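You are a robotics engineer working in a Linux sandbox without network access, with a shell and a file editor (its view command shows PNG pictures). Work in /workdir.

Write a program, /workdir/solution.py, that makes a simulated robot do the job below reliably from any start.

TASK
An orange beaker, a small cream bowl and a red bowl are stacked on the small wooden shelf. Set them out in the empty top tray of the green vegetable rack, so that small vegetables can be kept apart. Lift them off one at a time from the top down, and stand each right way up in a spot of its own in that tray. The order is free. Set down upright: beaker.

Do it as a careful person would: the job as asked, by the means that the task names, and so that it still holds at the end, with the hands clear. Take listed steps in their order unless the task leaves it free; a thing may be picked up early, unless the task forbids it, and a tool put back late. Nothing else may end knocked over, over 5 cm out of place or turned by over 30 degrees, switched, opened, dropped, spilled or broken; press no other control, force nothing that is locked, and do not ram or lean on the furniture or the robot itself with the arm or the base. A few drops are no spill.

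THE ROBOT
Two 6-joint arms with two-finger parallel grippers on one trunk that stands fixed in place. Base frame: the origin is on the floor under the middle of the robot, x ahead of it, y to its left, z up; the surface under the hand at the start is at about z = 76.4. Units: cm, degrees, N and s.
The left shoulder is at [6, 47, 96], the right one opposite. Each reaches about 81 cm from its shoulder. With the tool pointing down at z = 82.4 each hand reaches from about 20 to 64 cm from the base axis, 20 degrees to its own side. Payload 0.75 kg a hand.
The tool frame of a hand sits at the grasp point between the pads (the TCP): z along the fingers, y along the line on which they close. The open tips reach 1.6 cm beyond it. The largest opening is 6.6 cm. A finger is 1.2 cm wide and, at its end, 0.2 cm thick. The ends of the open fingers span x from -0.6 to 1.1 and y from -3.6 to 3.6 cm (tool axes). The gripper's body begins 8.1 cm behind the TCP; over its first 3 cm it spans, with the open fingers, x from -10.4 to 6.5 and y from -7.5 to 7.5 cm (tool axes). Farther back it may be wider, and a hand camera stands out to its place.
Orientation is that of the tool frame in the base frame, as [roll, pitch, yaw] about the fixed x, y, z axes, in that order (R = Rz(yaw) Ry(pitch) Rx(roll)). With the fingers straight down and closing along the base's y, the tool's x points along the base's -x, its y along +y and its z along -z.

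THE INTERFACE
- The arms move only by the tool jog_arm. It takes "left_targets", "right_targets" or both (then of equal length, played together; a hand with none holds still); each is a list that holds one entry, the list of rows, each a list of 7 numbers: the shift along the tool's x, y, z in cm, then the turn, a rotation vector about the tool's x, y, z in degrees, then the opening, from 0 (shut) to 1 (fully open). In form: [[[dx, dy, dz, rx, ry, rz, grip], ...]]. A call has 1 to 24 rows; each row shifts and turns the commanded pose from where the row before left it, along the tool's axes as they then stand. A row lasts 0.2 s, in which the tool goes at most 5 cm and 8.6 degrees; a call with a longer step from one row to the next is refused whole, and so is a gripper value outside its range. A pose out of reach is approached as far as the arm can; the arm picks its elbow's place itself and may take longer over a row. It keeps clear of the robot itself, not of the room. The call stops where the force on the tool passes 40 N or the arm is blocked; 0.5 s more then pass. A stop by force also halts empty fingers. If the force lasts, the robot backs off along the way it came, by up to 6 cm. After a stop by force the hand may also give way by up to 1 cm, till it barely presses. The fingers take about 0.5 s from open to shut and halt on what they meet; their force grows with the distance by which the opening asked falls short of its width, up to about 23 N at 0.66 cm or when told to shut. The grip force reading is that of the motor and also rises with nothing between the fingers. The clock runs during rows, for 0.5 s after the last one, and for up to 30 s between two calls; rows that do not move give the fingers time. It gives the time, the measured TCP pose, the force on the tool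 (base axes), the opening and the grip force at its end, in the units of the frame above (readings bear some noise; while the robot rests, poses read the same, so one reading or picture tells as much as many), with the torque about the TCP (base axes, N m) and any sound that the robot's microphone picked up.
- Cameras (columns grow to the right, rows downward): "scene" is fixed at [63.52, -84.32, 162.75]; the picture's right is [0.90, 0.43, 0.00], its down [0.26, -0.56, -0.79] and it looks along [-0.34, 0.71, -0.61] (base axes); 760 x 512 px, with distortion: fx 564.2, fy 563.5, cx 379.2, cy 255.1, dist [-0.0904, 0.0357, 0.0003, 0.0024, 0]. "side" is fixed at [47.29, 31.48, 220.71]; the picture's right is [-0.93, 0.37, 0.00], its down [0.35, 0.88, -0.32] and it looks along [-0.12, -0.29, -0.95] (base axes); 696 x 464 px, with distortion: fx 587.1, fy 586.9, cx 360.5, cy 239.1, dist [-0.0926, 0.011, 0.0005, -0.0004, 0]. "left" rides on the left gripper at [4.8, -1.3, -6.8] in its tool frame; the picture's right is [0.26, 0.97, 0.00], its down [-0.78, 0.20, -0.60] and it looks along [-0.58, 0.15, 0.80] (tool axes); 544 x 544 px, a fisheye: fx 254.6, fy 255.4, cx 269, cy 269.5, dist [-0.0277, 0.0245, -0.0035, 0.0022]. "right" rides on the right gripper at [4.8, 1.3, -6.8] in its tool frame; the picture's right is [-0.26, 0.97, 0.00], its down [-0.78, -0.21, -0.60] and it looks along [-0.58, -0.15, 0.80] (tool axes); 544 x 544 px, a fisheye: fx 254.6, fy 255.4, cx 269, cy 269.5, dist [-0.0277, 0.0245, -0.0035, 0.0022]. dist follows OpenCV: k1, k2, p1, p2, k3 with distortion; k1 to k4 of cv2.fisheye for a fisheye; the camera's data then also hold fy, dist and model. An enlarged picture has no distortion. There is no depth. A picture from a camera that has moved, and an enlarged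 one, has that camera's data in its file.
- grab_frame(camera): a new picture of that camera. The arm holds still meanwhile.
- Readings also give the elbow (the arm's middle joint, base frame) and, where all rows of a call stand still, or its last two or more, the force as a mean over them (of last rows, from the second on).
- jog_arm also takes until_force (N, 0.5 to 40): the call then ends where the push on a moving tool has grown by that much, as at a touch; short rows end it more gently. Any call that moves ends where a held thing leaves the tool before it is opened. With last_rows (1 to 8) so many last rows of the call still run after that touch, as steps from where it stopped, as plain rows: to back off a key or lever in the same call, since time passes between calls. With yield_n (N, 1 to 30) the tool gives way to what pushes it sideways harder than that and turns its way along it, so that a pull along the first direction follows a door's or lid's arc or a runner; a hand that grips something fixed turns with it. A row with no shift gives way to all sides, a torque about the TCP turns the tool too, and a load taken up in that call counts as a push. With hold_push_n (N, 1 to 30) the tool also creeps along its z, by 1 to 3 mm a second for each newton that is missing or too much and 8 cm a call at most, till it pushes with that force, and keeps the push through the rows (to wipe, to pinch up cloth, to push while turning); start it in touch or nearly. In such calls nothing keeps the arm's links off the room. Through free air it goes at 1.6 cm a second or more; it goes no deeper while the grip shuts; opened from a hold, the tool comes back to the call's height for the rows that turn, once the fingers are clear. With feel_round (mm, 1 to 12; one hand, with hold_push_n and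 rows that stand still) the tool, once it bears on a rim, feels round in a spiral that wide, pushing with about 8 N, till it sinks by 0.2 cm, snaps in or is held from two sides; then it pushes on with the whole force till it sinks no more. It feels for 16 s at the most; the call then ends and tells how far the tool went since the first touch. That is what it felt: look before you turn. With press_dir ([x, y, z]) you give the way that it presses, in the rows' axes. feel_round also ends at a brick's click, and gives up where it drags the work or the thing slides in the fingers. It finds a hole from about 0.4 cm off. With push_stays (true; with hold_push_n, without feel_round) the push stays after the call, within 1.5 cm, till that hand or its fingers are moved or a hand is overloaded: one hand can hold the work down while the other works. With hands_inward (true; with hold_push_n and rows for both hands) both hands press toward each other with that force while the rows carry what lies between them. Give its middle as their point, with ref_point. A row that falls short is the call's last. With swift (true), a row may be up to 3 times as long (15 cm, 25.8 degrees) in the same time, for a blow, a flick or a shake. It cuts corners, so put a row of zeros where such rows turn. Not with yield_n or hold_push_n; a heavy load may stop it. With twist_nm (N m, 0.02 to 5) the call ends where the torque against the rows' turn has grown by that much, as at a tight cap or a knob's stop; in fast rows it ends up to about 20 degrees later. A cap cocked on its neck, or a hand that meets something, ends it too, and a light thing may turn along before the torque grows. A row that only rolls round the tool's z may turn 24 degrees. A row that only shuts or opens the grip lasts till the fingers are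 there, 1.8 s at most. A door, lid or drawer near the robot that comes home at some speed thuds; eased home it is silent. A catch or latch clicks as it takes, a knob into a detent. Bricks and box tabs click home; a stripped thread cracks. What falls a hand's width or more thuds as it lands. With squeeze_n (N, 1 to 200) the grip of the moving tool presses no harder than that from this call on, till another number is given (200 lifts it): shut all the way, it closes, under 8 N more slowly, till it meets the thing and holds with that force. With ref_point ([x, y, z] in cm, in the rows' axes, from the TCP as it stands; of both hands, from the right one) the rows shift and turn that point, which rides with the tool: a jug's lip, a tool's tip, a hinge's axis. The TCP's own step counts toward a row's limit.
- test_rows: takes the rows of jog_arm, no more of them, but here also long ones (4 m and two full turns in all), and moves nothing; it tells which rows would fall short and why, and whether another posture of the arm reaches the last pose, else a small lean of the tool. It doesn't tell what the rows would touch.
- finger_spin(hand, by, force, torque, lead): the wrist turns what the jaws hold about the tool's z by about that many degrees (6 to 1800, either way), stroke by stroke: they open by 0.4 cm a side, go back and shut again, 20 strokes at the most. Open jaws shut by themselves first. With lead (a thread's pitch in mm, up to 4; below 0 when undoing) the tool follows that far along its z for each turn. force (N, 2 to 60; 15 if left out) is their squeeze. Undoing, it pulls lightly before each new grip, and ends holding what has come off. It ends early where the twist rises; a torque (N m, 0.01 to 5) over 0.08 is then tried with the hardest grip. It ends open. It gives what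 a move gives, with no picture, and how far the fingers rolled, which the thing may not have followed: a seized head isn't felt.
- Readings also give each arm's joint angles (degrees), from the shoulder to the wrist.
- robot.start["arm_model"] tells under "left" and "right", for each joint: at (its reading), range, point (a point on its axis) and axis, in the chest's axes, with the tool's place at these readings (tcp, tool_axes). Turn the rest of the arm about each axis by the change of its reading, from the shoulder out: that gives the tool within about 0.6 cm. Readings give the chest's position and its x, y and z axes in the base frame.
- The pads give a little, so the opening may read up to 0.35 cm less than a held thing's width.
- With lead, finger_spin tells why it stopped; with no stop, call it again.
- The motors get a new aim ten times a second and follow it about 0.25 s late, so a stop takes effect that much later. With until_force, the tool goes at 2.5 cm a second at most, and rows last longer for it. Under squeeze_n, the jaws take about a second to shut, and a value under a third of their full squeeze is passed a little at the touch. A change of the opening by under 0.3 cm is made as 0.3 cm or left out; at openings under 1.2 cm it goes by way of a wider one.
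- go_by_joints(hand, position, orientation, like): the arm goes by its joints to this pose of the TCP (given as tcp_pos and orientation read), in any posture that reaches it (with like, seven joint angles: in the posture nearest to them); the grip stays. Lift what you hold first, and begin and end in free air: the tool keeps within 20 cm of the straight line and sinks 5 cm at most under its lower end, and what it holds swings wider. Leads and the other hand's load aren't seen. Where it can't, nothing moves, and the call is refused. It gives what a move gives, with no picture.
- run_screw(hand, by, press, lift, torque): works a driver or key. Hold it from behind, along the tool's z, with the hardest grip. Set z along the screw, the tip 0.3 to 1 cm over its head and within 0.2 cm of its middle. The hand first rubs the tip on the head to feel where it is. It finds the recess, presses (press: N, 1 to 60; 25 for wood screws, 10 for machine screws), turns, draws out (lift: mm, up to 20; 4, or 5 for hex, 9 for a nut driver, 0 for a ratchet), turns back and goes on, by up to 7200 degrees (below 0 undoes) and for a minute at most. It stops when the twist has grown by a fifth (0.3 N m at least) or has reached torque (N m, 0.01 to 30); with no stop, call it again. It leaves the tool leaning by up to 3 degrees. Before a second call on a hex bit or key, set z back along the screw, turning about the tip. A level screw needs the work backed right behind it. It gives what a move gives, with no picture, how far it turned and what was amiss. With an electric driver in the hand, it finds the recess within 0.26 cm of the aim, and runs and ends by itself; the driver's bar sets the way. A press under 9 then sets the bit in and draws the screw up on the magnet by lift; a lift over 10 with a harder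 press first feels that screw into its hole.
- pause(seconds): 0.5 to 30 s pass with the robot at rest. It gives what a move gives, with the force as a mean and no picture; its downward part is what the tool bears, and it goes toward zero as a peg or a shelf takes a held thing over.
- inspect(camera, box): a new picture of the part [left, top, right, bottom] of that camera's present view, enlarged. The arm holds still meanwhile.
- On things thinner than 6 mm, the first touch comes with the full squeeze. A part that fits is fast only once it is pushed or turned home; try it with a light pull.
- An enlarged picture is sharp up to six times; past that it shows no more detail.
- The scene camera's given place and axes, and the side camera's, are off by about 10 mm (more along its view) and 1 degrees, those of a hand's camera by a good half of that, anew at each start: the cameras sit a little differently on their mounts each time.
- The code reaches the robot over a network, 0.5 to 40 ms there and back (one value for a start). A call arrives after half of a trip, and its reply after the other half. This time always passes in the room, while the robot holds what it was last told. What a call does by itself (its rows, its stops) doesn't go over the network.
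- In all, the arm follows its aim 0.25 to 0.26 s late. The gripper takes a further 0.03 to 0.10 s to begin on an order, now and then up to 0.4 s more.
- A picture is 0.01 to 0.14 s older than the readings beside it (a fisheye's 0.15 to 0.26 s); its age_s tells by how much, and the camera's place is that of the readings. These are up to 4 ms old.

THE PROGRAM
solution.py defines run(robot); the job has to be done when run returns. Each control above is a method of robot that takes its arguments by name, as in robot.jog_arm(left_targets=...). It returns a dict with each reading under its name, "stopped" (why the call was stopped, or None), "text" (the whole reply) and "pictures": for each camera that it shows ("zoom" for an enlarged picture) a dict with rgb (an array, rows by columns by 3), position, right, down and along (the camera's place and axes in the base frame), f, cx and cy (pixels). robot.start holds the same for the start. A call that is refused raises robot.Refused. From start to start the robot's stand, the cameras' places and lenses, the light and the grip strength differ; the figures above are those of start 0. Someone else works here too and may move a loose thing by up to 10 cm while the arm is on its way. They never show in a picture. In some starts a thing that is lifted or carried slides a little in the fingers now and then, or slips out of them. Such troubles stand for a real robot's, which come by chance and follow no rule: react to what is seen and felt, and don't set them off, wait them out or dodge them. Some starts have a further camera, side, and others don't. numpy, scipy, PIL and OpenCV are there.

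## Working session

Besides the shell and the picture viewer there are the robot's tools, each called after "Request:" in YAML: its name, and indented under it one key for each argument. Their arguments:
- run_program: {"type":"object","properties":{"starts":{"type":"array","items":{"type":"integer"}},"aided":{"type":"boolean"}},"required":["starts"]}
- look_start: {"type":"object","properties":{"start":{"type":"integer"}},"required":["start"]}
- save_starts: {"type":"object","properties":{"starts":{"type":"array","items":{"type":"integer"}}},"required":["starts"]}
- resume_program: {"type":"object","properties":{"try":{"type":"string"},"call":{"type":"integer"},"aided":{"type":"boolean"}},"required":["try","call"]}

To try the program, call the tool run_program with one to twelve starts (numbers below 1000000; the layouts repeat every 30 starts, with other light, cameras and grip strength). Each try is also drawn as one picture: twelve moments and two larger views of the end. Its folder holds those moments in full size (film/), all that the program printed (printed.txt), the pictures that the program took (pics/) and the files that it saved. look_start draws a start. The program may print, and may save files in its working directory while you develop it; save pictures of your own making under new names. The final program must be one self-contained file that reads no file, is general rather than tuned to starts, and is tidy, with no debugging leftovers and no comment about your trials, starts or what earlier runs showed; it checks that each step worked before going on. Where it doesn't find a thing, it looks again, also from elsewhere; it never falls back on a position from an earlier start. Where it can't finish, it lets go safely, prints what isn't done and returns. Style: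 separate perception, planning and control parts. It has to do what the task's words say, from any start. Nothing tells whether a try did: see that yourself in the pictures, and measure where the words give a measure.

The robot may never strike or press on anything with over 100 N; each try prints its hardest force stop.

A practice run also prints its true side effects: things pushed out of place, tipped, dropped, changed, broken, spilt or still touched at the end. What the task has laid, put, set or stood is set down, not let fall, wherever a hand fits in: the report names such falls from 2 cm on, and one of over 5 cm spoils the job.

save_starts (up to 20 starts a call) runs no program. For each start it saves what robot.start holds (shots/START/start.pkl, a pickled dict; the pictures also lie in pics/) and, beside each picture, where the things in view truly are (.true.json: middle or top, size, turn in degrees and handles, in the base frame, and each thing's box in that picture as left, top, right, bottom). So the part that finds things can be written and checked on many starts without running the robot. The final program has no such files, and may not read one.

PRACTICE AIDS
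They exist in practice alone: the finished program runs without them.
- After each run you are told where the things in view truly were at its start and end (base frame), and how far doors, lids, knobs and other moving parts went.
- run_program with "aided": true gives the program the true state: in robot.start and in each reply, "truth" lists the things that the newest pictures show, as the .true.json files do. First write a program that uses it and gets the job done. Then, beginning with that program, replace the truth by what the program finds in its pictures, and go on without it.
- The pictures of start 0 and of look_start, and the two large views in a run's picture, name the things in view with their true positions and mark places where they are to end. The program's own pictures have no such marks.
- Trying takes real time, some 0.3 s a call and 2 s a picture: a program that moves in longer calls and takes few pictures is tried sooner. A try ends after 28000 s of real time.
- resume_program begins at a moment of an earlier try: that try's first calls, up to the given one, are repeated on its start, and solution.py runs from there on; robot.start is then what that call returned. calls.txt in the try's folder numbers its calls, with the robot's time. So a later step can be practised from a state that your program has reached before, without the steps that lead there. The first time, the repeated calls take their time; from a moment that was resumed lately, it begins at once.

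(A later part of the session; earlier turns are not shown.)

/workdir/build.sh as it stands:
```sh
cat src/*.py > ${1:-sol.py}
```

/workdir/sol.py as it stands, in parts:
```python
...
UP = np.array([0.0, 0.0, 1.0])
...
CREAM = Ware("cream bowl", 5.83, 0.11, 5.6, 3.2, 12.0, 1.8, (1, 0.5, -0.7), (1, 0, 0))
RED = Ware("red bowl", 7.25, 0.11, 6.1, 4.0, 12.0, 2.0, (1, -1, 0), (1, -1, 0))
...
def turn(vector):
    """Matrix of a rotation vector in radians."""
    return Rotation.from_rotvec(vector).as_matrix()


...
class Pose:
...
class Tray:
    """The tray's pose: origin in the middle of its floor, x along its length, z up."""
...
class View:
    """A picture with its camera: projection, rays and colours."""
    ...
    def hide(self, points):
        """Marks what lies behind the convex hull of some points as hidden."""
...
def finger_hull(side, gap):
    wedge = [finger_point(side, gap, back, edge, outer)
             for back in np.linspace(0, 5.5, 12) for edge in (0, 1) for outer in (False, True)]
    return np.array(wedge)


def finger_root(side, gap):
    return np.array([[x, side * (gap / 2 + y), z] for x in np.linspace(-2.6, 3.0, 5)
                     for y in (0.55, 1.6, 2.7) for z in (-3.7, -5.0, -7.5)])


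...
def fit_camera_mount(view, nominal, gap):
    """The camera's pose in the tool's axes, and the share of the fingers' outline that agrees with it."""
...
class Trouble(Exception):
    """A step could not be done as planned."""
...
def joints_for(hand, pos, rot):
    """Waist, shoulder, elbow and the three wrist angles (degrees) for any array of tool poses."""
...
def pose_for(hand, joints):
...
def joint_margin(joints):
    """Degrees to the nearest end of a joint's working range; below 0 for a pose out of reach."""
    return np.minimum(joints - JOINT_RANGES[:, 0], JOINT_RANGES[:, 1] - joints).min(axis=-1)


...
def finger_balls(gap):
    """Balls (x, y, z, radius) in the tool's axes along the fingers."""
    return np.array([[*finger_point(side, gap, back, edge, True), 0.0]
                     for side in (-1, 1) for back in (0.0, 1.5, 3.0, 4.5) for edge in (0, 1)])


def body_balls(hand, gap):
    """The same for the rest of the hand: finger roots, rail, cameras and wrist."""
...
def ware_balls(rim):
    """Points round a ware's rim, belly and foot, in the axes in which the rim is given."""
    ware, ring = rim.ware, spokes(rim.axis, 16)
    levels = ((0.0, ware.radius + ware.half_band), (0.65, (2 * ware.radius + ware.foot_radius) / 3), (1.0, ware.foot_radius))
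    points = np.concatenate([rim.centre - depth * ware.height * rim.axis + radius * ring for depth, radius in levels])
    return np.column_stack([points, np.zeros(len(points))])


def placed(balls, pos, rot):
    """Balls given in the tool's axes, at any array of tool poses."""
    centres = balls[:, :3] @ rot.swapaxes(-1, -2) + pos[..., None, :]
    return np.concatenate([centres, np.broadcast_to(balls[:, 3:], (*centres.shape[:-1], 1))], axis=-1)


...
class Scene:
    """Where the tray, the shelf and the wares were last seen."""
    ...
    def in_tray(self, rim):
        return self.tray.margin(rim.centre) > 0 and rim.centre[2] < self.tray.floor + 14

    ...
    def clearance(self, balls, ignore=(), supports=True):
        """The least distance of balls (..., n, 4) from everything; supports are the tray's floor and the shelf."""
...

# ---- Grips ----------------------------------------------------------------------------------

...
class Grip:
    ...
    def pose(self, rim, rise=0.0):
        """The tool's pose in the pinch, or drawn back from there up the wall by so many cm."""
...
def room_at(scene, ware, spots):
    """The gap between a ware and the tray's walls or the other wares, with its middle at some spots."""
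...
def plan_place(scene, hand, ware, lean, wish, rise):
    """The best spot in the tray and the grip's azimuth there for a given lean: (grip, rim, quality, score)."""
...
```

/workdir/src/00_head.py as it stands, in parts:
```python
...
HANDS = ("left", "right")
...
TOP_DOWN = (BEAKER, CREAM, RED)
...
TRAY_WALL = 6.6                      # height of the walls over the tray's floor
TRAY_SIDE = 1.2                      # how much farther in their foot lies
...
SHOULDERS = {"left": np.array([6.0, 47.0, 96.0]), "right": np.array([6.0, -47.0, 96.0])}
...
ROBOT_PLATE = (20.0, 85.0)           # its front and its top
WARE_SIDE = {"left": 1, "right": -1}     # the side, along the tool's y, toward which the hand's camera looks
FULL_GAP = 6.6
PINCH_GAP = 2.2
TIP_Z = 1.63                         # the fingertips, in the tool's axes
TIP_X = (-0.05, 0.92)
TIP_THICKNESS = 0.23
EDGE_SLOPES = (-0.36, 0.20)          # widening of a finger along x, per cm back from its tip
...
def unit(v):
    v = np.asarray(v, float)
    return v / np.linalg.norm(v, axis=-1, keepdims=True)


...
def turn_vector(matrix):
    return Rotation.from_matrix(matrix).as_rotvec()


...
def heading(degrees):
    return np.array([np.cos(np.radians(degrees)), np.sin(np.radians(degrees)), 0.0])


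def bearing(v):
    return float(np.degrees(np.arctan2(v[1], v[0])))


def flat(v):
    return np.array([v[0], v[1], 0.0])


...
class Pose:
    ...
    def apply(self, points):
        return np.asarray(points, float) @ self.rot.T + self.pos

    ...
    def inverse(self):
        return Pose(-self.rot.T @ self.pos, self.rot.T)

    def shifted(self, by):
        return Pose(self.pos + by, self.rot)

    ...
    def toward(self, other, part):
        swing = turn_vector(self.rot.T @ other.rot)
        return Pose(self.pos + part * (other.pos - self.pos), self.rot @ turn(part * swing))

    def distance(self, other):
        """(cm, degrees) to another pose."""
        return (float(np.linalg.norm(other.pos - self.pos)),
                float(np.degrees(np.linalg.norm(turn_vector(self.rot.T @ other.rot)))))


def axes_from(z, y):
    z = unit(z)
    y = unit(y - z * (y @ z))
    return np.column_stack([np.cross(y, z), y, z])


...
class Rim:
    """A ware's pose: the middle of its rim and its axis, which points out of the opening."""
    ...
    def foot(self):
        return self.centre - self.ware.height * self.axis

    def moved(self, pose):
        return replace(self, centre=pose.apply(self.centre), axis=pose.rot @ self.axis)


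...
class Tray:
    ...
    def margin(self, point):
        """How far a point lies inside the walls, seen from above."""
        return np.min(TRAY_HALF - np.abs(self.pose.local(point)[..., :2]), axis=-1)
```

```bash
cd /workdir && cat > t15.py <<'E'
import time
from sol import *
np.set_printoptions(precision=1,suppress=True,linewidth=160)
y0=13
S=Scene(Tray(Pose(np.array([42,y0-44,76.4]),turn(np.pi/2*UP))));S.stack_foot=np.array([39,y0,86.5])
for w in (CREAM,RED):
    for lean in (-40,-35,-30,-25,-20,-10,0,10,20):
        b=plan_place(S,'left',w,lean,None,8.5);g,r=b[:2];P=g.pose(r)
        out=[]
        for dz in (0,8.5):
            pos=P.pos+dz*UP
            B=placed(body_balls('left',2.2),pos,P.rot);c=S.clearance(B[:,None]);F=S.clearance(placed(finger_balls(2.2),pos,P.rot))
            out.append(f"elbow {joints_for('left',pos,P.rot)[2]:.0f} body {c.min():.1f} #{c.argmin()} fing {F:.1f}")
        print(w.name,lean,g.azimuth,r.centre,round(b[2],2),'room',room_at(S,w,r.centre).round(1),out)
E
python3 t15.py
```

```text
cream bowl -40 195 [ 43.5 -16.   82. ] 0.55 room 5.2 ['elbow 44 body 1.6 #18 fing 3.3', 'elbow 39 body 4.9 #18 fing 8.8']
cream bowl -35 180 [ 40.5 -17.5  82. ] 0.4 room 5.7 ['elbow 43 body 1.3 #4 fing 2.2', 'elbow 36 body 4.8 #18 fing 7.1']
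cream bowl -30 180 [ 40.5 -16.   82. ] 0.24 room 5.2 ['elbow 43 body 1.0 #18 fing 2.1', 'elbow 35 body 5.0 #18 fing 7.1']
cream bowl -25 165 [ 45. -13.  82.] 0.19 room 2.2 ['elbow 40 body 0.9 #18 fing 2.5', 'elbow 29 body 6.8 #18 fing 7.9']
cream bowl -20 150 [ 42. -13.  82.] 0.08 room 2.2 ['elbow 43 body 0.7 #8 fing 0.8', 'elbow 33 body 7.0 #4 fing 6.7']
cream bowl -10 135 [ 39. -13.  82.] 0.08 room 2.2 ['elbow 43 body 0.7 #8 fing 0.7', 'elbow 32 body 6.4 #0 fing 4.9']
cream bowl 0 120 [ 37.5 -13.   82. ] -0.38 room 2.2 ['elbow 44 body -0.3 #1 fing -0.1', 'elbow 33 body 5.9 #0 fing 4.1']
cream bowl 10 90 [ 37.5 -14.5  82. ] -0.13 room 2.7 ['elbow 40 body 0.2 #19 fing 0.5', 'elbow 28 body 6.6 #0 fing 6.0']
cream bowl 20 105 [ 39. -13.  82.] -0.4 room 2.2 ['elbow 47 body -0.3 #19 fing -0.2', 'elbow 39 body 5.3 #0 fing 5.0']
red bowl -40 195 [ 43.5 -16.   82.5] 0.44 room 3.8 ['elbow 46 body 1.4 #18 fing 3.2', 'elbow 41 body 4.6 #18 fing 8.3']
red bowl -35 180 [ 42.  -17.5  82.5] 0.52 room 5.2 ['elbow 43 body 1.5 #4 fing 2.3', 'elbow 35 body 5.1 #18 fing 7.4']
red bowl -30 180 [ 42.  -16.   82.5] 0.36 room 3.8 ['elbow 42 body 1.2 #18 fing 2.3', 'elbow 33 body 5.3 #18 fing 7.4']
red bowl -25 150 [ 43.5 -14.5  82.5] 0.18 room 2.2 ['elbow 42 body 0.9 #4 fing 1.4', 'elbow 32 body 6.9 #18 fing 7.3']
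red bowl -20 135 [ 39.  -16.   82.5] 0.02 room 2.7 ['elbow 40 body 0.5 #13 fing 1.4', 'elbow 27 body 6.4 #4 fing 5.5']
red bowl -10 135 [ 39.  -14.5  82.5] 0.05 room 2.2 ['elbow 43 body 0.6 #1 fing 1.0', 'elbow 31 body 6.4 #4 fing 4.8']
red bowl 0 120 [ 39.  -14.5  82.5] -0.75 room 2.2 ['elbow 39 body 0.6 #1 fing 0.3', 'elbow 24 body 6.4 #0 fing 5.0']
red bowl 10 105 [ 39.  -14.5  82.5] -0.22 room 2.2 ['elbow 44 body 0.8 #19 fing 0.1', 'elbow 33 body 6.3 #0 fing 5.7']
red bowl 20 105 [ 39.  -14.5  82.5] -0.3 room 2.2 ['elbow 47 body -0.1 #8 fing 0.1', 'elbow 38 body 5.4 #0 fing 5.1']
```

```bash
cd /workdir && python3 - <<'E'
p='/workdir/src/20_planning.py';s=open(p).read()
i=s.index('# ---- Grips')
s=s[:i]+'''# ---- Grips and spots ------------------------------------------------------------------------

@dataclass(frozen=True)
class Grip:
    """A pinch on a ware's wall: where round the rim, and how far the hand leans along the wall (degrees)."""
    hand: str
    azimuth: float
    lean: float

    def pose(self, rim, rise=0.0, inward=0.0):
        """The tool's pose in the pinch, or drawn back up the wall, or off it toward the ware's middle."""
        ware = rim.ware
        flare, lean = np.radians([ware.flare, self.lean])
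        along = unit(np.cross(rim.axis, heading(self.azimuth)))
        out = np.cross(along, rim.axis)
        up_wall = np.cos(flare) * rim.axis + np.sin(flare) * out
        into = np.cross(up_wall, along)
        rot = axes_from(-np.cos(lean) * up_wall - np.sin(lean) * along, WARE_SIDE[self.hand] * into)
        pads = rim.centre + ware.radius * out + (rise - ware.bite / 2) * up_wall + inward * into
        return Pose(pads - rot @ [np.mean(TIP_X), 0.0, TIP_Z - ware.bite / 2 / np.cos(lean)], rot)


@dataclass(frozen=True)
class Transfer:
    """How a ware is taken, and how and where it is put."""
    take: Grip
    put: Grip
    spot: Rim
    score: float


def way_in(hand, rim):
    """From a spot in the tray to the place over the walls from which a ware is lowered to it."""
    inward = unit(SHOULDERS[hand] * [1, 1, 0] - rim.centre * [1, 1, 0])
    return (TRAY_WALL + 2.0) * UP + (rim.ware.radius - rim.ware.foot_radius) * inward


def lift_for(scene, rim):
    """How high a ware has to rise to come free of what it stands in."""
    tops = [scene.rims[ware].centre[2] for ware in scene.nested(rim) if ware is not rim.ware]
    return max([top - rim.foot[2] + 2.0 for top in tops] + [2.5])


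def grip_quality(scene, grip, rim, shifts, away):
    """How good a grip is, up to 1, with the ware at several places and on its way from them; below 0 it won't do."""
    pose = grip.pose(rim)
    pos = pose.pos + shifts + np.array([0.0, 0.3, 0.6, 1.0])[:, None, None] * away
    quality = np.minimum(joint_margin(joints_for(grip.hand, pos, pose.rot)).min(axis=0) / 8, 1.0)
    pos = pos[:, quality > 0]
    nested = scene.nested(scene.rims[rim.ware]) if len(shifts) == 1 else {rim.ware}
    room = np.minimum(scene.clearance(placed(finger_balls(PINCH_GAP), pos, pose.rot), nested),
                      scene.clearance(placed(body_balls(grip.hand, PINCH_GAP), pos, pose.rot), {rim.ware}))
    quality[quality > 0] = np.minimum(quality[quality > 0], (room.min(axis=0) - 0.3) / 2.2)
    return quality


def room_at(scene, ware, spots):
    """The gap between a ware and the tray's walls or the other wares, with its middle at some spots."""
    room = scene.tray.margin(spots) - TRAY_SIDE - ware.radius
    for other in scene.rims.values():
        if other.ware is not ware and scene.in_tray(other):
            apart = np.linalg.norm((spots - other.centre)[..., :2], axis=-1)
            room = np.minimum(room, apart - ware.radius - other.ware.radius - 1.0)
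    return room


def home_of(scene, ware):
    """Where a ware should end: the first to come goes farthest from the shelf."""
    return scene.tray.pose.pos + HOMES[TOP_DOWN.index(ware)] * scene.shelf_end + ware.height * UP


def plan_take(scene, hand, rim, lean):
    """The best grip with a given lean on a ware where it stands, and its quality."""
    away = max(lift_for(scene, rim), LOOK_RISE - 1.0) * UP
    options = []
    for azimuth in range(0, 360, 15):
        grip = Grip(hand, azimuth, lean)
        pose = grip.pose(rim)
        joints = joints_for(hand, pose.pos, pose.rot)
        ease = min(joint_margin(joints), 40) / 400 - abs(joints[5]) / 3000
        options.append((grip_quality(scene, grip, rim, np.zeros((1, 3)), away)[0], ease, grip))
    quality, _, grip = max(options, key=lambda option: option[0] + option[1])
    return grip, quality


def plan_put(scene, take, ware, near=None):
    """The best spot, and turn of the ware there, for one that is held in a given grip; None if there is none."""
    grid = np.stack(np.meshgrid(np.arange(-24, 24.1, 1.5), np.arange(-10.5, 10.6, 1.5), [ware.height]), axis=-1)
    spots = scene.tray.pose.apply(grid.reshape(-1, 3))
    spots = spots[room_at(scene, ware, spots) > 1.5]
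    if len(spots) < 2:
        return None
    roomy = (room_at(scene, ware, spots) - 0.5) / 2.5
    astray = np.linalg.norm(spots - home_of(scene, ware), axis=1)
    away = way_in(take.hand, Rim(ware, spots, UP))
    best = None
    for azimuth in range(0, 360, 15):
        put = replace(take, azimuth=azimuth)
        quality = np.minimum(grip_quality(scene, put, Rim(ware, np.zeros(3), UP), spots, away), roomy)
        score = quality - 0.03 * np.minimum(astray, 8.0) - 0.002 * astray - abs(wrapped(azimuth - take.azimuth)) / 1500
        score[quality <= 0] = -np.inf
        if np.isfinite(score.max()) and (best is None or score.max() > best.score):
            best = Transfer(take, put, Rim(ware, spots[score.argmax()], UP), score.max())
    return best


def plan_transfer(scene, rim, hands=HANDS):
    """The best way to bring a ware to its spot in the tray, or toward it."""
    options = []
    for hand in hands:
        for lean in range(-40, 41, 10):
            take, quality = plan_take(scene, hand, rim, lean)
            transfer = plan_put(scene, take, rim.ware) if quality > 0 else None
            if transfer:
                options.append(replace(transfer, score=transfer.score + quality - 0.4 * (lean / 40) ** 2))
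    if not options:
        raise Trouble(f"no hand can bring the {rim.ware.name} to a free spot")
    return max(options, key=lambda option: option.score)


# ---- Viewpoints and routes ------------------------------------------------------------------

def hand_balls(hand, gap):
    return np.concatenate([finger_balls(gap), body_balls(hand, gap)])


def rest_pose(hand):
    """Tool down, high and near its own shoulder."""
    return pose_for(hand, np.array([-30.0 * np.sign(SHOULDERS[hand][1]), -25.0, 92.0, 0.0, 113.0, 0.0]))


def viewpoints(scene, hand, target, distance, present):
    """Reachable, free poses that point the tool at a target, the handiest first."""
    options = []
    for lean in (0, 15, 30, 45):
        for side in (0, -50, 50) if lean else (0,):
            back = np.cos(np.radians(lean)) * UP + np.sin(np.radians(lean)) * heading(bearing(SHOULDERS[hand] - target) + side)
            for roll in range(0, 360, 30):
                pose = Pose(target + distance * back, axes_from(-back, heading(roll)))
                joints = joints_for(hand, pose.pos, pose.rot)
                if joint_margin(joints) > 3 and scene.clearance(placed(hand_balls(hand, FULL_GAP), pose.pos, pose.rot)) > 3:
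                    options.append((lean + abs(side) / 10 + present.distance(pose)[1] / 6, pose))
    return [pose for _, pose in sorted(options, key=lambda option: option[0])]


def glide(start, goal, step, point=np.zeros(3), hump=0.0, long_way=False):
    """Poses from start to goal. A point of the tool goes straight or over a hump; the tool turns about the vertical."""
    x, y, z, w = Rotation.from_matrix(goal.rot @ start.rot.T).as_quat()
    yaw = np.radians(wrapped(np.degrees(2 * np.arctan2(z, w))))
    yaw -= long_way * np.copysign(2 * np.pi, yaw)
    lean = turn_vector(start.rot.T @ turn(-yaw * UP) @ goal.rot)
    first, last = start.apply(point), goal.apply(point)
    swing = abs(yaw) + np.linalg.norm(lean)
    length = np.linalg.norm(last - first) + 2.5 * hump + np.linalg.norm(point) * swing
    count = int(np.ceil(max(length / step, np.degrees(swing) / (2.0 * step), 1)))
    poses = []
    for part in np.arange(1, count + 1) / count:
        rot = turn(part * yaw * UP) @ start.rot @ turn(part * lean)
        height = hump * min(1.0, 4 * part, 4 * (1 - part))
        poses.append(Pose(first + part * (last - first) + height * UP - rot @ point, rot))
    return poses


def plan_route(scene, hand, start, goal, gap, step, held=None):
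    """Poses along the freest of several ways to a goal; held is a ware's rim in the tool's axes."""
    balls = hand_balls(hand, gap)
    if held:
        balls = np.concatenate([balls, ware_balls(held)])
    point = held.centre if held else np.zeros(3)
    options = []
    for long_way in (False, True):
        for hump in (0.0, 2.0, 4.0, 7.0, 10.0, 14.0, 19.0):
            poses = glide(start, goal, step, point, hump, long_way)
            pos, rot = np.array([p.pos for p in [start] + poses]), np.array([p.rot for p in [start] + poses])
            joints = joints_for(hand, pos, rot)
            if joint_margin(joints[1:]).min() < -4 or np.abs(np.diff(joints, axis=0)).max() > 60:
                continue
            room = scene.clearance(placed(balls, pos, rot), {held.ware} if held else ())
            if room.min() > min(0.5, room[0] - 0.2, room[-1] - 0.2):
                options.append((min(room.min(), 2.0 if held else 4.0) - 0.04 * hump - long_way, poses))
    if not options:
        raise Trouble(f"the {hand} hand has no free way")
    return max(options, key=lambda option: option[0])[1]
'''
open(p,'w').write(s)
p='/workdir/src/00_head.py';s=open(p).read()
s=s.replace('''PINCH_GAP = 2.2
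''','''PINCH_GAP = 2.2
LOOK_RISE = 6.5
HOMES = (-18.0, -3.0, 15.0)          # spots along the tray toward the shelf, in the order of TOP_DOWN
''')
s=s.replace('''def flat(v):''','''def wrapped(degrees):
    return (degrees + 180.0) % 360.0 - 180.0


def flat(v):''')
open(p,'w').write(s)
E
sh build.sh; cat > t15.py <<'E'
import time
from sol import *
np.set_printoptions(precision=1,suppress=True,linewidth=160)
for h in HANDS: print(rest_pose(h))
def show(S,T,r):
    P=T.take.pose(r);Q=T.put.pose(T.spot)
    print('  ',r.ware.name,T.take,T.put.azimuth,T.spot.centre,round(T.score,2),joints_for(T.take.hand,P.pos,P.rot),joints_for(T.take.hand,Q.pos,Q.rot),round(time.time()-t,1))
for y0 in (13,18,23):
    S=Scene(Tray(Pose(np.array([42,y0-44,76.4]),turn(np.pi/2*UP))));S.stack_foot=np.array([39,y0,86.5])
    S.rims={w:Rim(w,np.array([39,y0,z]),UP) for w,z in zip(TOP_DOWN,(97.9,92.8,92.6))}
    print(y0)
    for w in TOP_DOWN:
        for k in range(2):
            t=time.time();r=S.rims[w];T=plan_transfer(S,r);show(S,T,r)
            P=T.take.pose(r);held=r.moved(P.inverse());h=T.take.hand
            Q=T.put.pose(T.spot).shifted(2.5*UP if k else way_in(h,T.spot))
            path=plan_route(S,h,P.shifted(lift_for(S,r)*UP),Q,0.2,2.0,held)
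            print('      route',len(path),'foot z',np.array([held.moved(p).foot[2] for p in path[::3]]))
            S.rims[w]=T.spot
            if np.linalg.norm(T.spot.centre-home_of(S,w))<6 or w is RED: break
E
python3 t15.py
```

```text
Pose(pos=array([ 23.6,  36.8, 117.4]), rot=array([[-0.9,  0.5,  0. ],
       [ 0.5,  0.9, -0. ],
       [-0. ,  0. , -1. ]]))
Pose(pos=array([ 23.6, -36.8, 117.4]), rot=array([[-0.9, -0.5,  0. ],
       [-0.5,  0.9,  0. ],
       [-0. , -0. , -1. ]]))
13
   beaker Grip(hand='left', azimuth=150, lean=20) 60 [ 36.  -11.5  86.4] 1.52 [-56.5  20.7  80.7  19.7  84.7  59.9] [-62.9  52.2  47.7   8.6  61.3 143.6] 2.7
      route 23 foot z [95.1 95.9 95.8 94.5 93.3 92.  89.5 86.1]
   beaker Grip(hand='right', azimuth=180, lean=0) 180 [ 42.  -49.   86.4] 2.0 [ 55.1  24.4  95.4  -3.9  58.  -33. ] [ -2.9   4.6 125.9   0.3  45.5 -93.1] 8.4
      route 19 foot z [78.9 78.9 78.9 78.9 78.9 78.9 78.9]
   cream bowl Grip(hand='right', azimuth=180, lean=30) 180 [ 42. -34.  82.] 1.71 [ 64.8  45.4  50.8   3.7  51.9 -29.9] [   6.6   10.4  138.4   63.6   32.1 -142.3] 2.1
      route 30 foot z [94.8 95.5 96.1 95.4 94.4 93.5 92.5 91.6 89.3 86.7]
   red bowl Grip(hand='right', azimuth=210, lean=20) 210 [ 42.  -16.   82.5] 1.9 [ 61.3  45.7  48.2  12.1  66.  -63.8] [  33.6   18.6  118.4   35.2   34.9 -116.3] 1.2
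      route 19 foot z [89.2 89.8 89.5 88.9 88.3 86.9 85. ]
18
   beaker Grip(hand='left', azimuth=225, lean=-10) 165 [36.  -8.  86.4] 1.62 [-47.9  11.1  92.6   4.8  66.6  -4.1] [-62.8  52.   45.8  -4.   72.2  43.5] 1.2
      route 21 foot z [95.1 96.  95.5 94.1 92.7 91.1 87.5]
   beaker Grip(hand='right', azimuth=180, lean=0) 180 [ 42.  -44.   86.4] 2.0 [ 57.5  29.3  87.   -3.8  61.6 -30.7] [  6.3   4.8 125.6  -0.6  45.7 -83.3] 8.2
      route 19 foot z [78.9 78.9 78.9 78.9 78.9 78.9 78.9]
   cream bowl Grip(hand='left', azimuth=240, lean=-20) 180 [ 42. -11.  82.] 1.58 [-56.7  14.9  99.5  23.7  54.6 -36.6] [-62.9  57.4  45.8   1.3  53.6  28.7] 1.4
      route 23 foot z [94.9 95.7 95.7 94.4 93.2 91.9 89.5 86.1]
   cream bowl Grip(hand='right', azimuth=180, lean=0) 180 [ 42. -29.  82.] 2.0 [ 54.4  30.6  95.  -13.1  48.2 -27.3] [ 35.3  12.4 126.6 -13.2  31.8 -44.1] 3.2
      route 9 foot z [78.9 78.9 78.9]
   red bowl Grip(hand='left', azimuth=210, lean=-10) 165 [ 42.  -11.   82.5] 1.92 [-55.8  10.8 104.5  13.6  54.4  -1.7] [-63.5  58.1  42.1   2.4  64.3  41.8] 1.0
      route 19 foot z [89.2 89.8 89.5 88.9 88.3 86.9 85. ]
23
   beaker Grip(hand='left', azimuth=225, lean=-10) 225 [36.  -3.  86.4] 1.66 [-42.7   4.6 101.3   3.9  64.    1.2] [-64.6  51.   47.8   7.4  73.2 -20.9] 1.5
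      route 19 foot z [95.1 96.1 95.2 93.6 92.1 89.1 85. ]
   beaker Grip(hand='right', azimuth=180, lean=0) 180 [ 42.  -39.   86.4] 2.0 [ 60.5  37.2  73.   -3.8  67.9 -28.1] [ 15.2   6.3 123.5  -1.4  46.3 -73.9] 8.0
      route 19 foot z [78.9 78.9 78.9 78.9 78.9 78.9 78.9]
   cream bowl Grip(hand='left', azimuth=210, lean=0) 180 [42.  -4.5 82. ] 1.7 [-50.    9.8 104.6  13.2  64.1   4.4] [-63.4  58.   42.4  11.1  74.4  24.1] 1.3
      route 21 foot z [94.9 95.8 95.4 94.  92.7 91.1 87.4]
   cream bowl Grip(hand='right', azimuth=195, lean=0) 195 [ 42. -24.  82.] 2.0 [ 56.9  35.9  85.  -10.4  50.5 -42.1] [ 38.4  14.6 123.   -9.1  31.7 -59.3] 3.2
      route 10 foot z [78.9 78.9 78.9 78.9]
   red bowl Grip(hand='left', azimuth=210, lean=0) 165 [43.5 -6.  82.5] 1.92 [-52.1   9.7 105.5  13.3  63.7   2.1] [-62.4  54.3  49.3   9.5  68.6  39.8] 1.0
      route 19 foot z [89.2 89.8 89.5 88.9 88.3 86.9 85. ]
```

```bash
cd /workdir && cat > src/30_control.py <<'E'

# ======================================================================================
# Control
# ======================================================================================

class Stopped(Trouble):
    """The robot ended a move early."""


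class Arm:
    """One arm with its gripper and camera. The aim leads the wanted pose by the joints' friction and sag."""

    def __init__(self, robot, hand):
        self.robot, self.hand = robot, hand
        self._read(robot.start)
        self.aim, self.opening = self.pose, FULL_GAP
        self.way, self.sag = np.zeros(6), np.zeros(6)
        self.nominal_mount = self.pose.inverse() @ View(robot.start["pictures"][hand]).pose
        self.mount, self.mount_agreement = self.nominal_mount, 0.0

    def _read(self, reply):
        hand = self.hand
        self.pose = Pose(np.array(reply[f"{hand}_tcp_pos"], float),
                         Rotation.from_euler("xyz", reply[f"{hand}_orientation"], degrees=True).as_matrix())
        self.gap = reply[f"{hand}_finger_gap"]
        self.force = np.array(reply[f"{hand}_ft_force"], float)
        self.posture = reply[f"{hand}_joint angles"]

    def _joints(self, pose):
        return joints_for(self.hand, pose.pos, pose.rot)

    def _send(self, aims):
        """Plays aims as rows, one every 0.2 s."""
        rows, last = [], self.aim
        for aim in aims:
            length, angle = last.distance(aim)
            count = int(max(length / 4.8, angle / 8.4)) + 1
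            for step in [last.toward(aim, (n + 1) / count) for n in range(count)]:
                change = last.inverse() @ step
                rows.append([*change.pos, *np.degrees(turn_vector(change.rot)), self.opening / FULL_GAP])
                last = step
        for first in range(0, len(rows), 24):
            reply = self.robot.jog_arm(**{f"{self.hand}_targets": [np.array(rows[first:first + 24]).tolist()]})
            self._read(reply)
            if reply["stopped"]:
                self.aim = self.pose
                raise Stopped(reply["stopped"])
        self.aim = last

    def follow(self, poses, free=True):
        """Goes through poses. A move that ends in free air also shows how much the joints sag."""
        reached, aims = self._joints(self.pose), []
        for pose in poses:
            joints = self._joints(pose)
            moving = np.abs(joints - reached) > 0.08
            self.way = np.where(moving, np.sign(joints - reached), self.way)
            reached = np.where(moving, joints, reached)
            aims.append(pose_for(self.hand, joints + self.way * JOINT_PLAY + self.sag))
        self._send(aims + aims[-1:])
        if free:
            self.sag = np.clip(self._joints(self.aim) - self._joints(self.pose) - self.way * JOINT_PLAY, -2.0, 2.0)

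    def move(self, goal, step=1.0, free=True):
        self.follow(glide(self.pose, goal, step), free)

    def settle(self, goal, tolerance=0.12, tries=4):
        """Corrects small errors until the readings show the tool at the goal."""
        for _ in range(tries):
            length, angle = self.pose.distance(goal)
            if length < tolerance and angle < 1.0:
                break
            self.move(goal)

    def set_gap(self, gap):
        self.opening = gap
        self._send([self.aim] * 2)

    def look(self, box=None):
        """A picture of the hand's camera, or an enlarged part of it, with the fingers marked as hiding."""
        if box is None:
            picture = self.robot.grab_frame(camera=self.hand)["pictures"][self.hand]
            self.pose = View(picture).pose @ self.nominal_mount.inverse()
        else:
            picture = self.robot.inspect(camera=self.hand, box=box)["pictures"]["zoom"]
        return self.view_of(picture)

    def view_of(self, picture):
        view = View(picture)
        if view.model == "fisheye" and self.gap > FULL_GAP - 0.2 and self.mount_agreement < 0.85:
            view.pose = Pose(np.zeros(3), np.eye(3))
            mount, agreement = fit_camera_mount(view, self.nominal_mount, self.gap)
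            if agreement > self.mount_agreement:
                self.mount, self.mount_agreement = mount, agreement
            view = View(picture)
        view.pose = self.pose @ self.mount @ (self.pose @ self.nominal_mount).inverse() @ view.pose
        for side in (-1, 1):
            view.hide(self.pose.apply(finger_hull(side, self.gap)))
            view.hide(self.pose.apply(finger_root(side, self.gap)))
        return view
E
cat >> src/00_head.py <<'E'
E
sed -i 's/^ROBOT_PLATE = /JOINT_PLAY = np.zeros(6)\nROBOT_PLATE = /' src/00_head.py; sh build.sh
cat > solution.py <<'E'
import sys,pickle; sys.path.insert(0,'/workdir')
from sol import *
def run(robot):
    y0=[t for t in robot.start['truth'] if t['name']=='beaker'][0]['centre'][1]
    res={}
    for h,goal in (('right',Grip('right',180,0).pose(Rim(CREAM,np.array([42,y0-34,86.]),UP))),('left',Grip('left',210,0).pose(Rim(CREAM,np.array([39,y0,106.]),UP)))):
        A=Arm(robot,h)
        A.follow(glide(A.pose,goal.shifted(8*UP),3.0),False);A.move(goal,free=False)
        q0=A._joints(goal);rec=[]
        for a in [0,2,2,1.6,1.2,.8,.4,0,-.4,-.8,-1.2,-2,-2,-1.6,-1.2,-.8,-.4,0,.4,.8,1.2]:
            q=q0+a*np.array([1,1,-1,1,1,1]);A._send([pose_for(h,q)]*2)
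            rec.append((a,q-A._joints(A.pose),A.force))
        res[h]=(q0,rec)
    pickle.dump(res,open('out.pkl','wb'))
E
```

```text
(no output)
```

Request:
run_program:
  starts: [4,8,9]
  aided: true

```text
start 4: the program ran to its end; ended at 51 s after 46 calls; force stops 0; side effects: none; picture: runs/007_start4/film.png
truly, at the start (base frame, cm): beaker middle [39.0, 23.0, 92.9], turned -90.0 degrees; top vegetable tray top [42.0, -21.0, 76.4], turned -90.0 degrees; enamel bowl middle [39.0, 23.0, 90.0], turned -90.0 degrees; enamel bowl middle [39.0, 23.0, 89.5], turned -90.0 degrees; kitchen light switch middle [57.8, 20.0, 130.0], turned to 50.0 degrees (shut 0.0, open 50.0); meter key enter middle [53.6, 32.5, 125.4], slid to -0.0 (shut 0.0, open 0.3); meter key nine middle [53.6, 32.5, 129.1], slid to -0.0 (shut 0.0, open 0.3); meter key zero middle [53.6, 36.0, 125.4], slid to -0.0 (shut 0.0, open 0.3); rechargeable lantern middle [54.5, 30.5, 96.4], turned -90.0 degrees; rechargeable lantern middle [42.0, 46.0, 111.8], turned -90.0 degrees; meter key six middle [53.6, 32.5, 132.8], slid to -0.0 (shut 0.0, open 0.3); meter key three middle [53.6, 32.5, 136.5], slid to -0.0 (shut 0.0, open 0.3); galley light switch middle [57.8, 20.0, 142.0], turned to 50.0 degrees (shut 0.0, open 50.0); meter key two middle [53.6, 36.0, 136.5], slid to -0.0 (shut 0.0, open 0.3)
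truly, at the end (base frame, cm): beaker middle [39.0, 23.0, 92.9], turned -90.0 degrees; top vegetable tray top [42.0, -21.0, 76.4], turned -90.0 degrees; enamel bowl middle [39.0, 23.0, 90.0], turned -90.0 degrees; enamel bowl middle [39.0, 23.0, 89.5], turned -90.0 degrees; green lantern button middle [50.1, 30.5, 89.5], slid to -0.0 (shut 0.0, open 0.3); rechargeable lantern middle [54.5, 30.5, 96.4], turned -90.0 degrees; rechargeable lantern middle [42.0, 46.0, 111.8], turned -90.0 degrees; meter key enter middle [53.6, 32.5, 125.4], slid to -0.0 (shut 0.0, open 0.3); meter key zero middle [53.6, 36.0, 125.4], slid to -0.0 (shut 0.0, open 0.3); meter key nine middle [53.6, 32.5, 129.1], slid to -0.0 (shut 0.0, open 0.3); kitchen light switch middle [57.8, 20.0, 130.0], turned to 50.0 degrees (shut 0.0, open 50.0); meter key six middle [53.6, 32.5, 132.8], slid to -0.0 (shut 0.0, open 0.3); meter key three middle [53.6, 32.5, 136.5], slid to -0.0 (shut 0.0, open 0.3); meter key two middle [53.6, 36.0, 136.5], slid to -0.0 (shut 0.0, open 0.3); galley light switch middle [57.8, 20.0, 142.0], turned to 50.0 degrees (shut 0.0, open 50.0); battery charge switch middle [31.8, 61.0, 93.0], turned to -0.0 degrees (shut 0.0, open 50.0)
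truly, parts that move: kitchen light switch turns from 0 (shut) to 50 (open) degrees: 50 at the start, 50 to 50 on the way, 50 at the end; meter key enter slides from 0 (shut) to 3 (open) mm: -0 at the start, -0 to -0 on the way, -0 at the end; meter key nine slides from 0 (shut) to 3 (open) mm: -0 at the start, -0 to -0 on the way, -0 at the end; meter key zero slides from 0 (shut) to 3 (open) mm: -0 at the start, -0 to -0 on the way, -0 at the end; meter key six slides from 0 (shut) to 3 (open) mm: -0 at the start, -0 to -0 on the way, -0 at the end; meter key three slides from 0 (shut) to 3 (open) mm: -0 at the start, -0 to -0 on the way, -0 at the end; galley light switch turns from 0 (shut) to 50 (open) degrees: 50 at the start, 50 to 50 on the way, 50 at the end; meter key two slides from 0 (shut) to 3 (open) mm: -0 at the start, -0 to -0 on the way, -0 at the end

start 8: the program ran to its end; ended at 52 s after 46 calls; force stops 0; side effects: none; picture: runs/007_start8/film.png
truly, at the start (base frame, cm): beaker middle [39.0, 18.0, 92.9], turned -90.0 degrees; top vegetable tray top [42.0, -26.0, 76.4], turned -90.0 degrees; enamel bowl middle [39.0, 18.0, 90.0], turned -90.0 degrees; enamel bowl middle [39.0, 18.0, 89.5], turned -90.0 degrees; kitchen light switch middle [57.8, 15.0, 130.0], turned to 50.0 degrees (shut 0.0, open 50.0); meter key enter middle [53.6, 27.5, 125.4], slid to -0.0 (shut 0.0, open 0.3); meter key nine middle [53.6, 27.5, 129.1], slid to -0.0 (shut 0.0, open 0.3); orange lantern button middle [37.6, 41.0, 104.9], slid to -0.0 (shut 0.0, open 0.3); meter key zero middle [53.6, 31.0, 125.4], slid to -0.0 (shut 0.0, open 0.3); rechargeable lantern middle [42.0, 41.0, 111.8], turned -90.0 degrees; green lantern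 button middle [50.1, 25.5, 89.5], slid to -0.0 (shut 0.0, open 0.3); rechargeable lantern middle [54.5, 25.5, 96.4], turned -90.0 degrees; meter key six middle [53.6, 27.5, 132.8], slid to -0.0 (shut 0.0, open 0.3); meter key eight middle [53.6, 31.0, 129.1], slid to -0.0 (shut 0.0, open 0.3); meter key clear middle [53.6, 34.5, 125.4], slid to -0.0 (shut 0.0, open 0.3); meter key five middle [53.6, 31.0, 132.8], slid to -0.0 (shut 0.0, open 0.3)
truly, at the end (base frame, cm): beaker middle [39.0, 18.0, 92.9], turned -90.0 degrees; top vegetable tray top [42.0, -26.0, 76.4], turned -90.0 degrees; enamel bowl middle [39.0, 18.0, 90.0], turned -90.0 degrees; enamel bowl middle [39.0, 18.0, 89.5], turned -90.0 degrees; green lantern button middle [50.1, 25.5, 89.5], slid to -0.0 (shut 0.0, open 0.3); rechargeable lantern middle [54.5, 25.5, 96.4], turned -90.0 degrees; orange lantern button middle [37.6, 41.0, 104.9], slid to -0.0 (shut 0.0, open 0.3); rechargeable lantern middle [42.0, 41.0, 111.8], turned -90.0 degrees; meter key enter middle [53.6, 27.5, 125.4], slid to -0.0 (shut 0.0, open 0.3); meter key zero middle [53.6, 31.0, 125.4], slid to -0.0 (shut 0.0, open 0.3); meter key nine middle [53.6, 27.5, 129.1], slid to -0.0 (shut 0.0, open 0.3); meter key clear middle [53.6, 34.5, 125.4], slid to -0.0 (shut 0.0, open 0.3); kitchen light switch middle [57.8, 15.0, 130.0], turned to 50.0 degrees (shut 0.0, open 50.0); meter key eight middle [53.6, 31.0, 129.1], slid to -0.0 (shut 0.0, open 0.3); meter key six middle [53.6, 27.5, 132.8], slid to -0.0 (shut 0.0, open 0.3); meter key seven middle [53.6, 34.5, 129.1], slid to -0.0 (shut 0.0, open 0.3)
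truly, parts that move: kitchen light switch turns from 0 (shut) to 50 (open) degrees: 50 at the start, 50 to 50 on the way, 50 at the end; meter key enter slides from 0 (shut) to 3 (open) mm: -0 at the start, -0 to -0 on the way, -0 at the end; meter key nine slides from 0 (shut) to 3 (open) mm: -0 at the start, -0 to -0 on the way, -0 at the end; orange lantern button slides from 0 (shut) to 3 (open) mm: -0 at the start, -0 to -0 on the way, -0 at the end; meter key zero slides from 0 (shut) to 3 (open) mm: -0 at the start, -0 to -0 on the way, -0 at the end; green lantern button slides from 0 (shut) to 3 (open) mm: -0 at the start, -0 to -0 on the way, -0 at the end; meter key six slides from 0 (shut) to 3 (open) mm: -0 at the start, -0 to -0 on the way, -0 at the end; meter key eight slides from 0 (shut) to 3 (open) mm: -0 at the start, -0 to -0 on the way, -0 at the end

start 9: the program ran to its end; ended at 51 s after 46 calls; force stops 0; side effects: none; picture: runs/007_start9/film.png
truly, at the start (base frame, cm): beaker middle [39.0, 13.0, 92.9], turned -90.0 degrees; top vegetable tray top [42.0, -31.0, 76.4], turned -90.0 degrees; enamel bowl middle [39.0, 13.0, 90.0], turned -90.0 degrees; enamel bowl middle [39.0, 13.0, 89.5], turned -90.0 degrees; orange lantern button middle [37.6, 36.0, 104.9], slid to -0.0 (shut 0.0, open 0.3); rechargeable lantern middle [42.0, 36.0, 111.8], turned -90.0 degrees; battery charge switch middle [31.8, 51.0, 93.0], turned to -0.0 degrees (shut 0.0, open 50.0); backup power switch middle [31.8, 57.0, 93.0], turned to -0.0 degrees (shut 0.0, open 50.0); meter key clear middle [53.6, 29.5, 125.4], slid to -0.0 (shut 0.0, open 0.3); meter key seven middle [53.6, 29.5, 129.1], slid to -0.0 (shut 0.0, open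 0.3); meter key zero middle [53.6, 26.0, 125.4], slid to -0.0 (shut 0.0, open 0.3); meter key four middle [53.6, 29.5, 132.8], slid to -0.0 (shut 0.0, open 0.3); meter key eight middle [53.6, 26.0, 129.1], slid to -0.0 (shut 0.0, open 0.3); geyser thermostat middle [53.9, 70.0, 108.5], turned to 70.0 degrees (shut 0.0, open 140.0); meter key enter middle [53.6, 22.5, 125.4], slid to -0.0 (shut 0.0, open 0.3); meter key five middle [53.6, 26.0, 132.8], slid to -0.0 (shut 0.0, open 0.3)
truly, at the end (base frame, cm): beaker middle [39.0, 13.0, 92.9], turned -90.0 degrees; top vegetable tray top [42.0, -31.0, 76.4], turned -90.0 degrees; enamel bowl middle [39.0, 13.0, 90.0], turned -90.0 degrees; enamel bowl middle [39.0, 13.0, 89.5], turned -90.0 degrees; green lantern button middle [50.1, 20.5, 89.5], slid to -0.0 (shut 0.0, open 0.3); rechargeable lantern middle [54.5, 20.5, 96.4], turned -90.0 degrees; orange lantern button middle [37.6, 36.0, 104.9], slid to -0.0 (shut 0.0, open 0.3); rechargeable lantern middle [42.0, 36.0, 111.8], turned -90.0 degrees; meter key enter middle [53.6, 22.5, 125.4], slid to -0.0 (shut 0.0, open 0.3); meter key zero middle [53.6, 26.0, 125.4], slid to -0.0 (shut 0.0, open 0.3); meter key nine middle [53.6, 22.5, 129.1], slid to -0.0 (shut 0.0, open 0.3); meter key clear middle [53.6, 29.5, 125.4], slid to -0.0 (shut 0.0, open 0.3); kitchen light switch middle [57.8, 10.0, 130.0], turned to 50.0 degrees (shut 0.0, open 50.0); meter key eight middle [53.6, 26.0, 129.1], slid to -0.0 (shut 0.0, open 0.3); meter key six middle [53.6, 22.5, 132.8], slid to -0.0 (shut 0.0, open 0.3); meter key seven middle [53.6, 29.5, 129.1], slid to -0.0 (shut 0.0, open 0.3)
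truly, parts that move: orange lantern button slides from 0 (shut) to 3 (open) mm: -0 at the start, -0 to -0 on the way, -0 at the end; battery charge switch turns from 0 (shut) to 50 (open) degrees: -0 at the start, -0 to -0 on the way, -0 at the end; backup power switch turns from 0 (shut) to 50 (open) degrees: -0 at the start, -0 to -0 on the way, -0 at the end; meter key clear slides from 0 (shut) to 3 (open) mm: -0 at the start, -0 to -0 on the way, -0 at the end; meter key seven slides from 0 (shut) to 3 (open) mm: -0 at the start, -0 to -0 on the way, -0 at the end; meter key zero slides from 0 (shut) to 3 (open) mm: -0 at the start, -0 to -0 on the way, -0 at the end; meter key four slides from 0 (shut) to 3 (open) mm: -0 at the start, -0 to -0 on the way, -0 at the end; meter key eight slides from 0 (shut) to 3 (open) mm: -0 at the start, -0 to -0 on the way, -0 at the end
```

```bash
cd /workdir && cat > t16.py <<'E'
import pickle,numpy as np,cv2
im=np.full((900,1500,3),255,np.uint8)
for row,(s,h) in enumerate([(s,h) for s in (4,8,9) for h in ('right','left')]):
    q0,rec=pickle.load(open(f'runs/007_start{s}/out.pkl','rb'))[h]
    a=np.array([r[0] for r in rec]);lag=np.array([r[1] for r in rec])*[1,1,-1,1,1,1]
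    for j in range(6):
        ox,oy=j*250+125,row*150+75
        cv2.line(im,(ox-110,oy),(ox+110,oy),(200,200,200));cv2.line(im,(ox-110,oy-50),(ox+110,oy-50),(230,230,230));cv2.line(im,(ox-110,oy+50),(ox+110,oy+50),(230,230,230))
        pts=np.stack([ox+a*50,oy-lag[:,j]*50],1).astype(np.int32)[1:]
        cv2.polylines(im,[pts],False,(200,0,0),1)
        for p in pts: cv2.circle(im,tuple(p),2,(0,0,255),-1)
    print(s,h,q0.round(0),'half width',((np.median(lag[[1,2,19,20]],0)-np.median(lag[[9,10,11,12]],0))/2).round(2))
cv2.imwrite('v/a.png',im)
E
python3 t16.py
```

```text
4 right [ 54.  26.  93. -12.  54. -29.] half width [0.14 0.94 0.25 0.22 0.04 0.02]
4 left [-50.   5.  86.  12.  88.  10.] half width [0.06 0.96 0.36 0.11 0.24 0.1 ]
8 right [ 50.  20. 104. -12.  49. -32.] half width [0.07 1.16 0.49 0.29 0.31 0.02]
8 left [-54.  12.  75.  12.  91.   6.] half width [0.15 1.04 0.42 0.19 0.16 0.03]
9 right [ 45.  14. 113. -12.  45. -37.] half width [0.16 0.91 0.4  0.04 0.44 0.16]
9 left [-58.  22.  61.  12.  97.   3.] half width [0.04 1.15 0.5  0.24 0.21 0.15]
```

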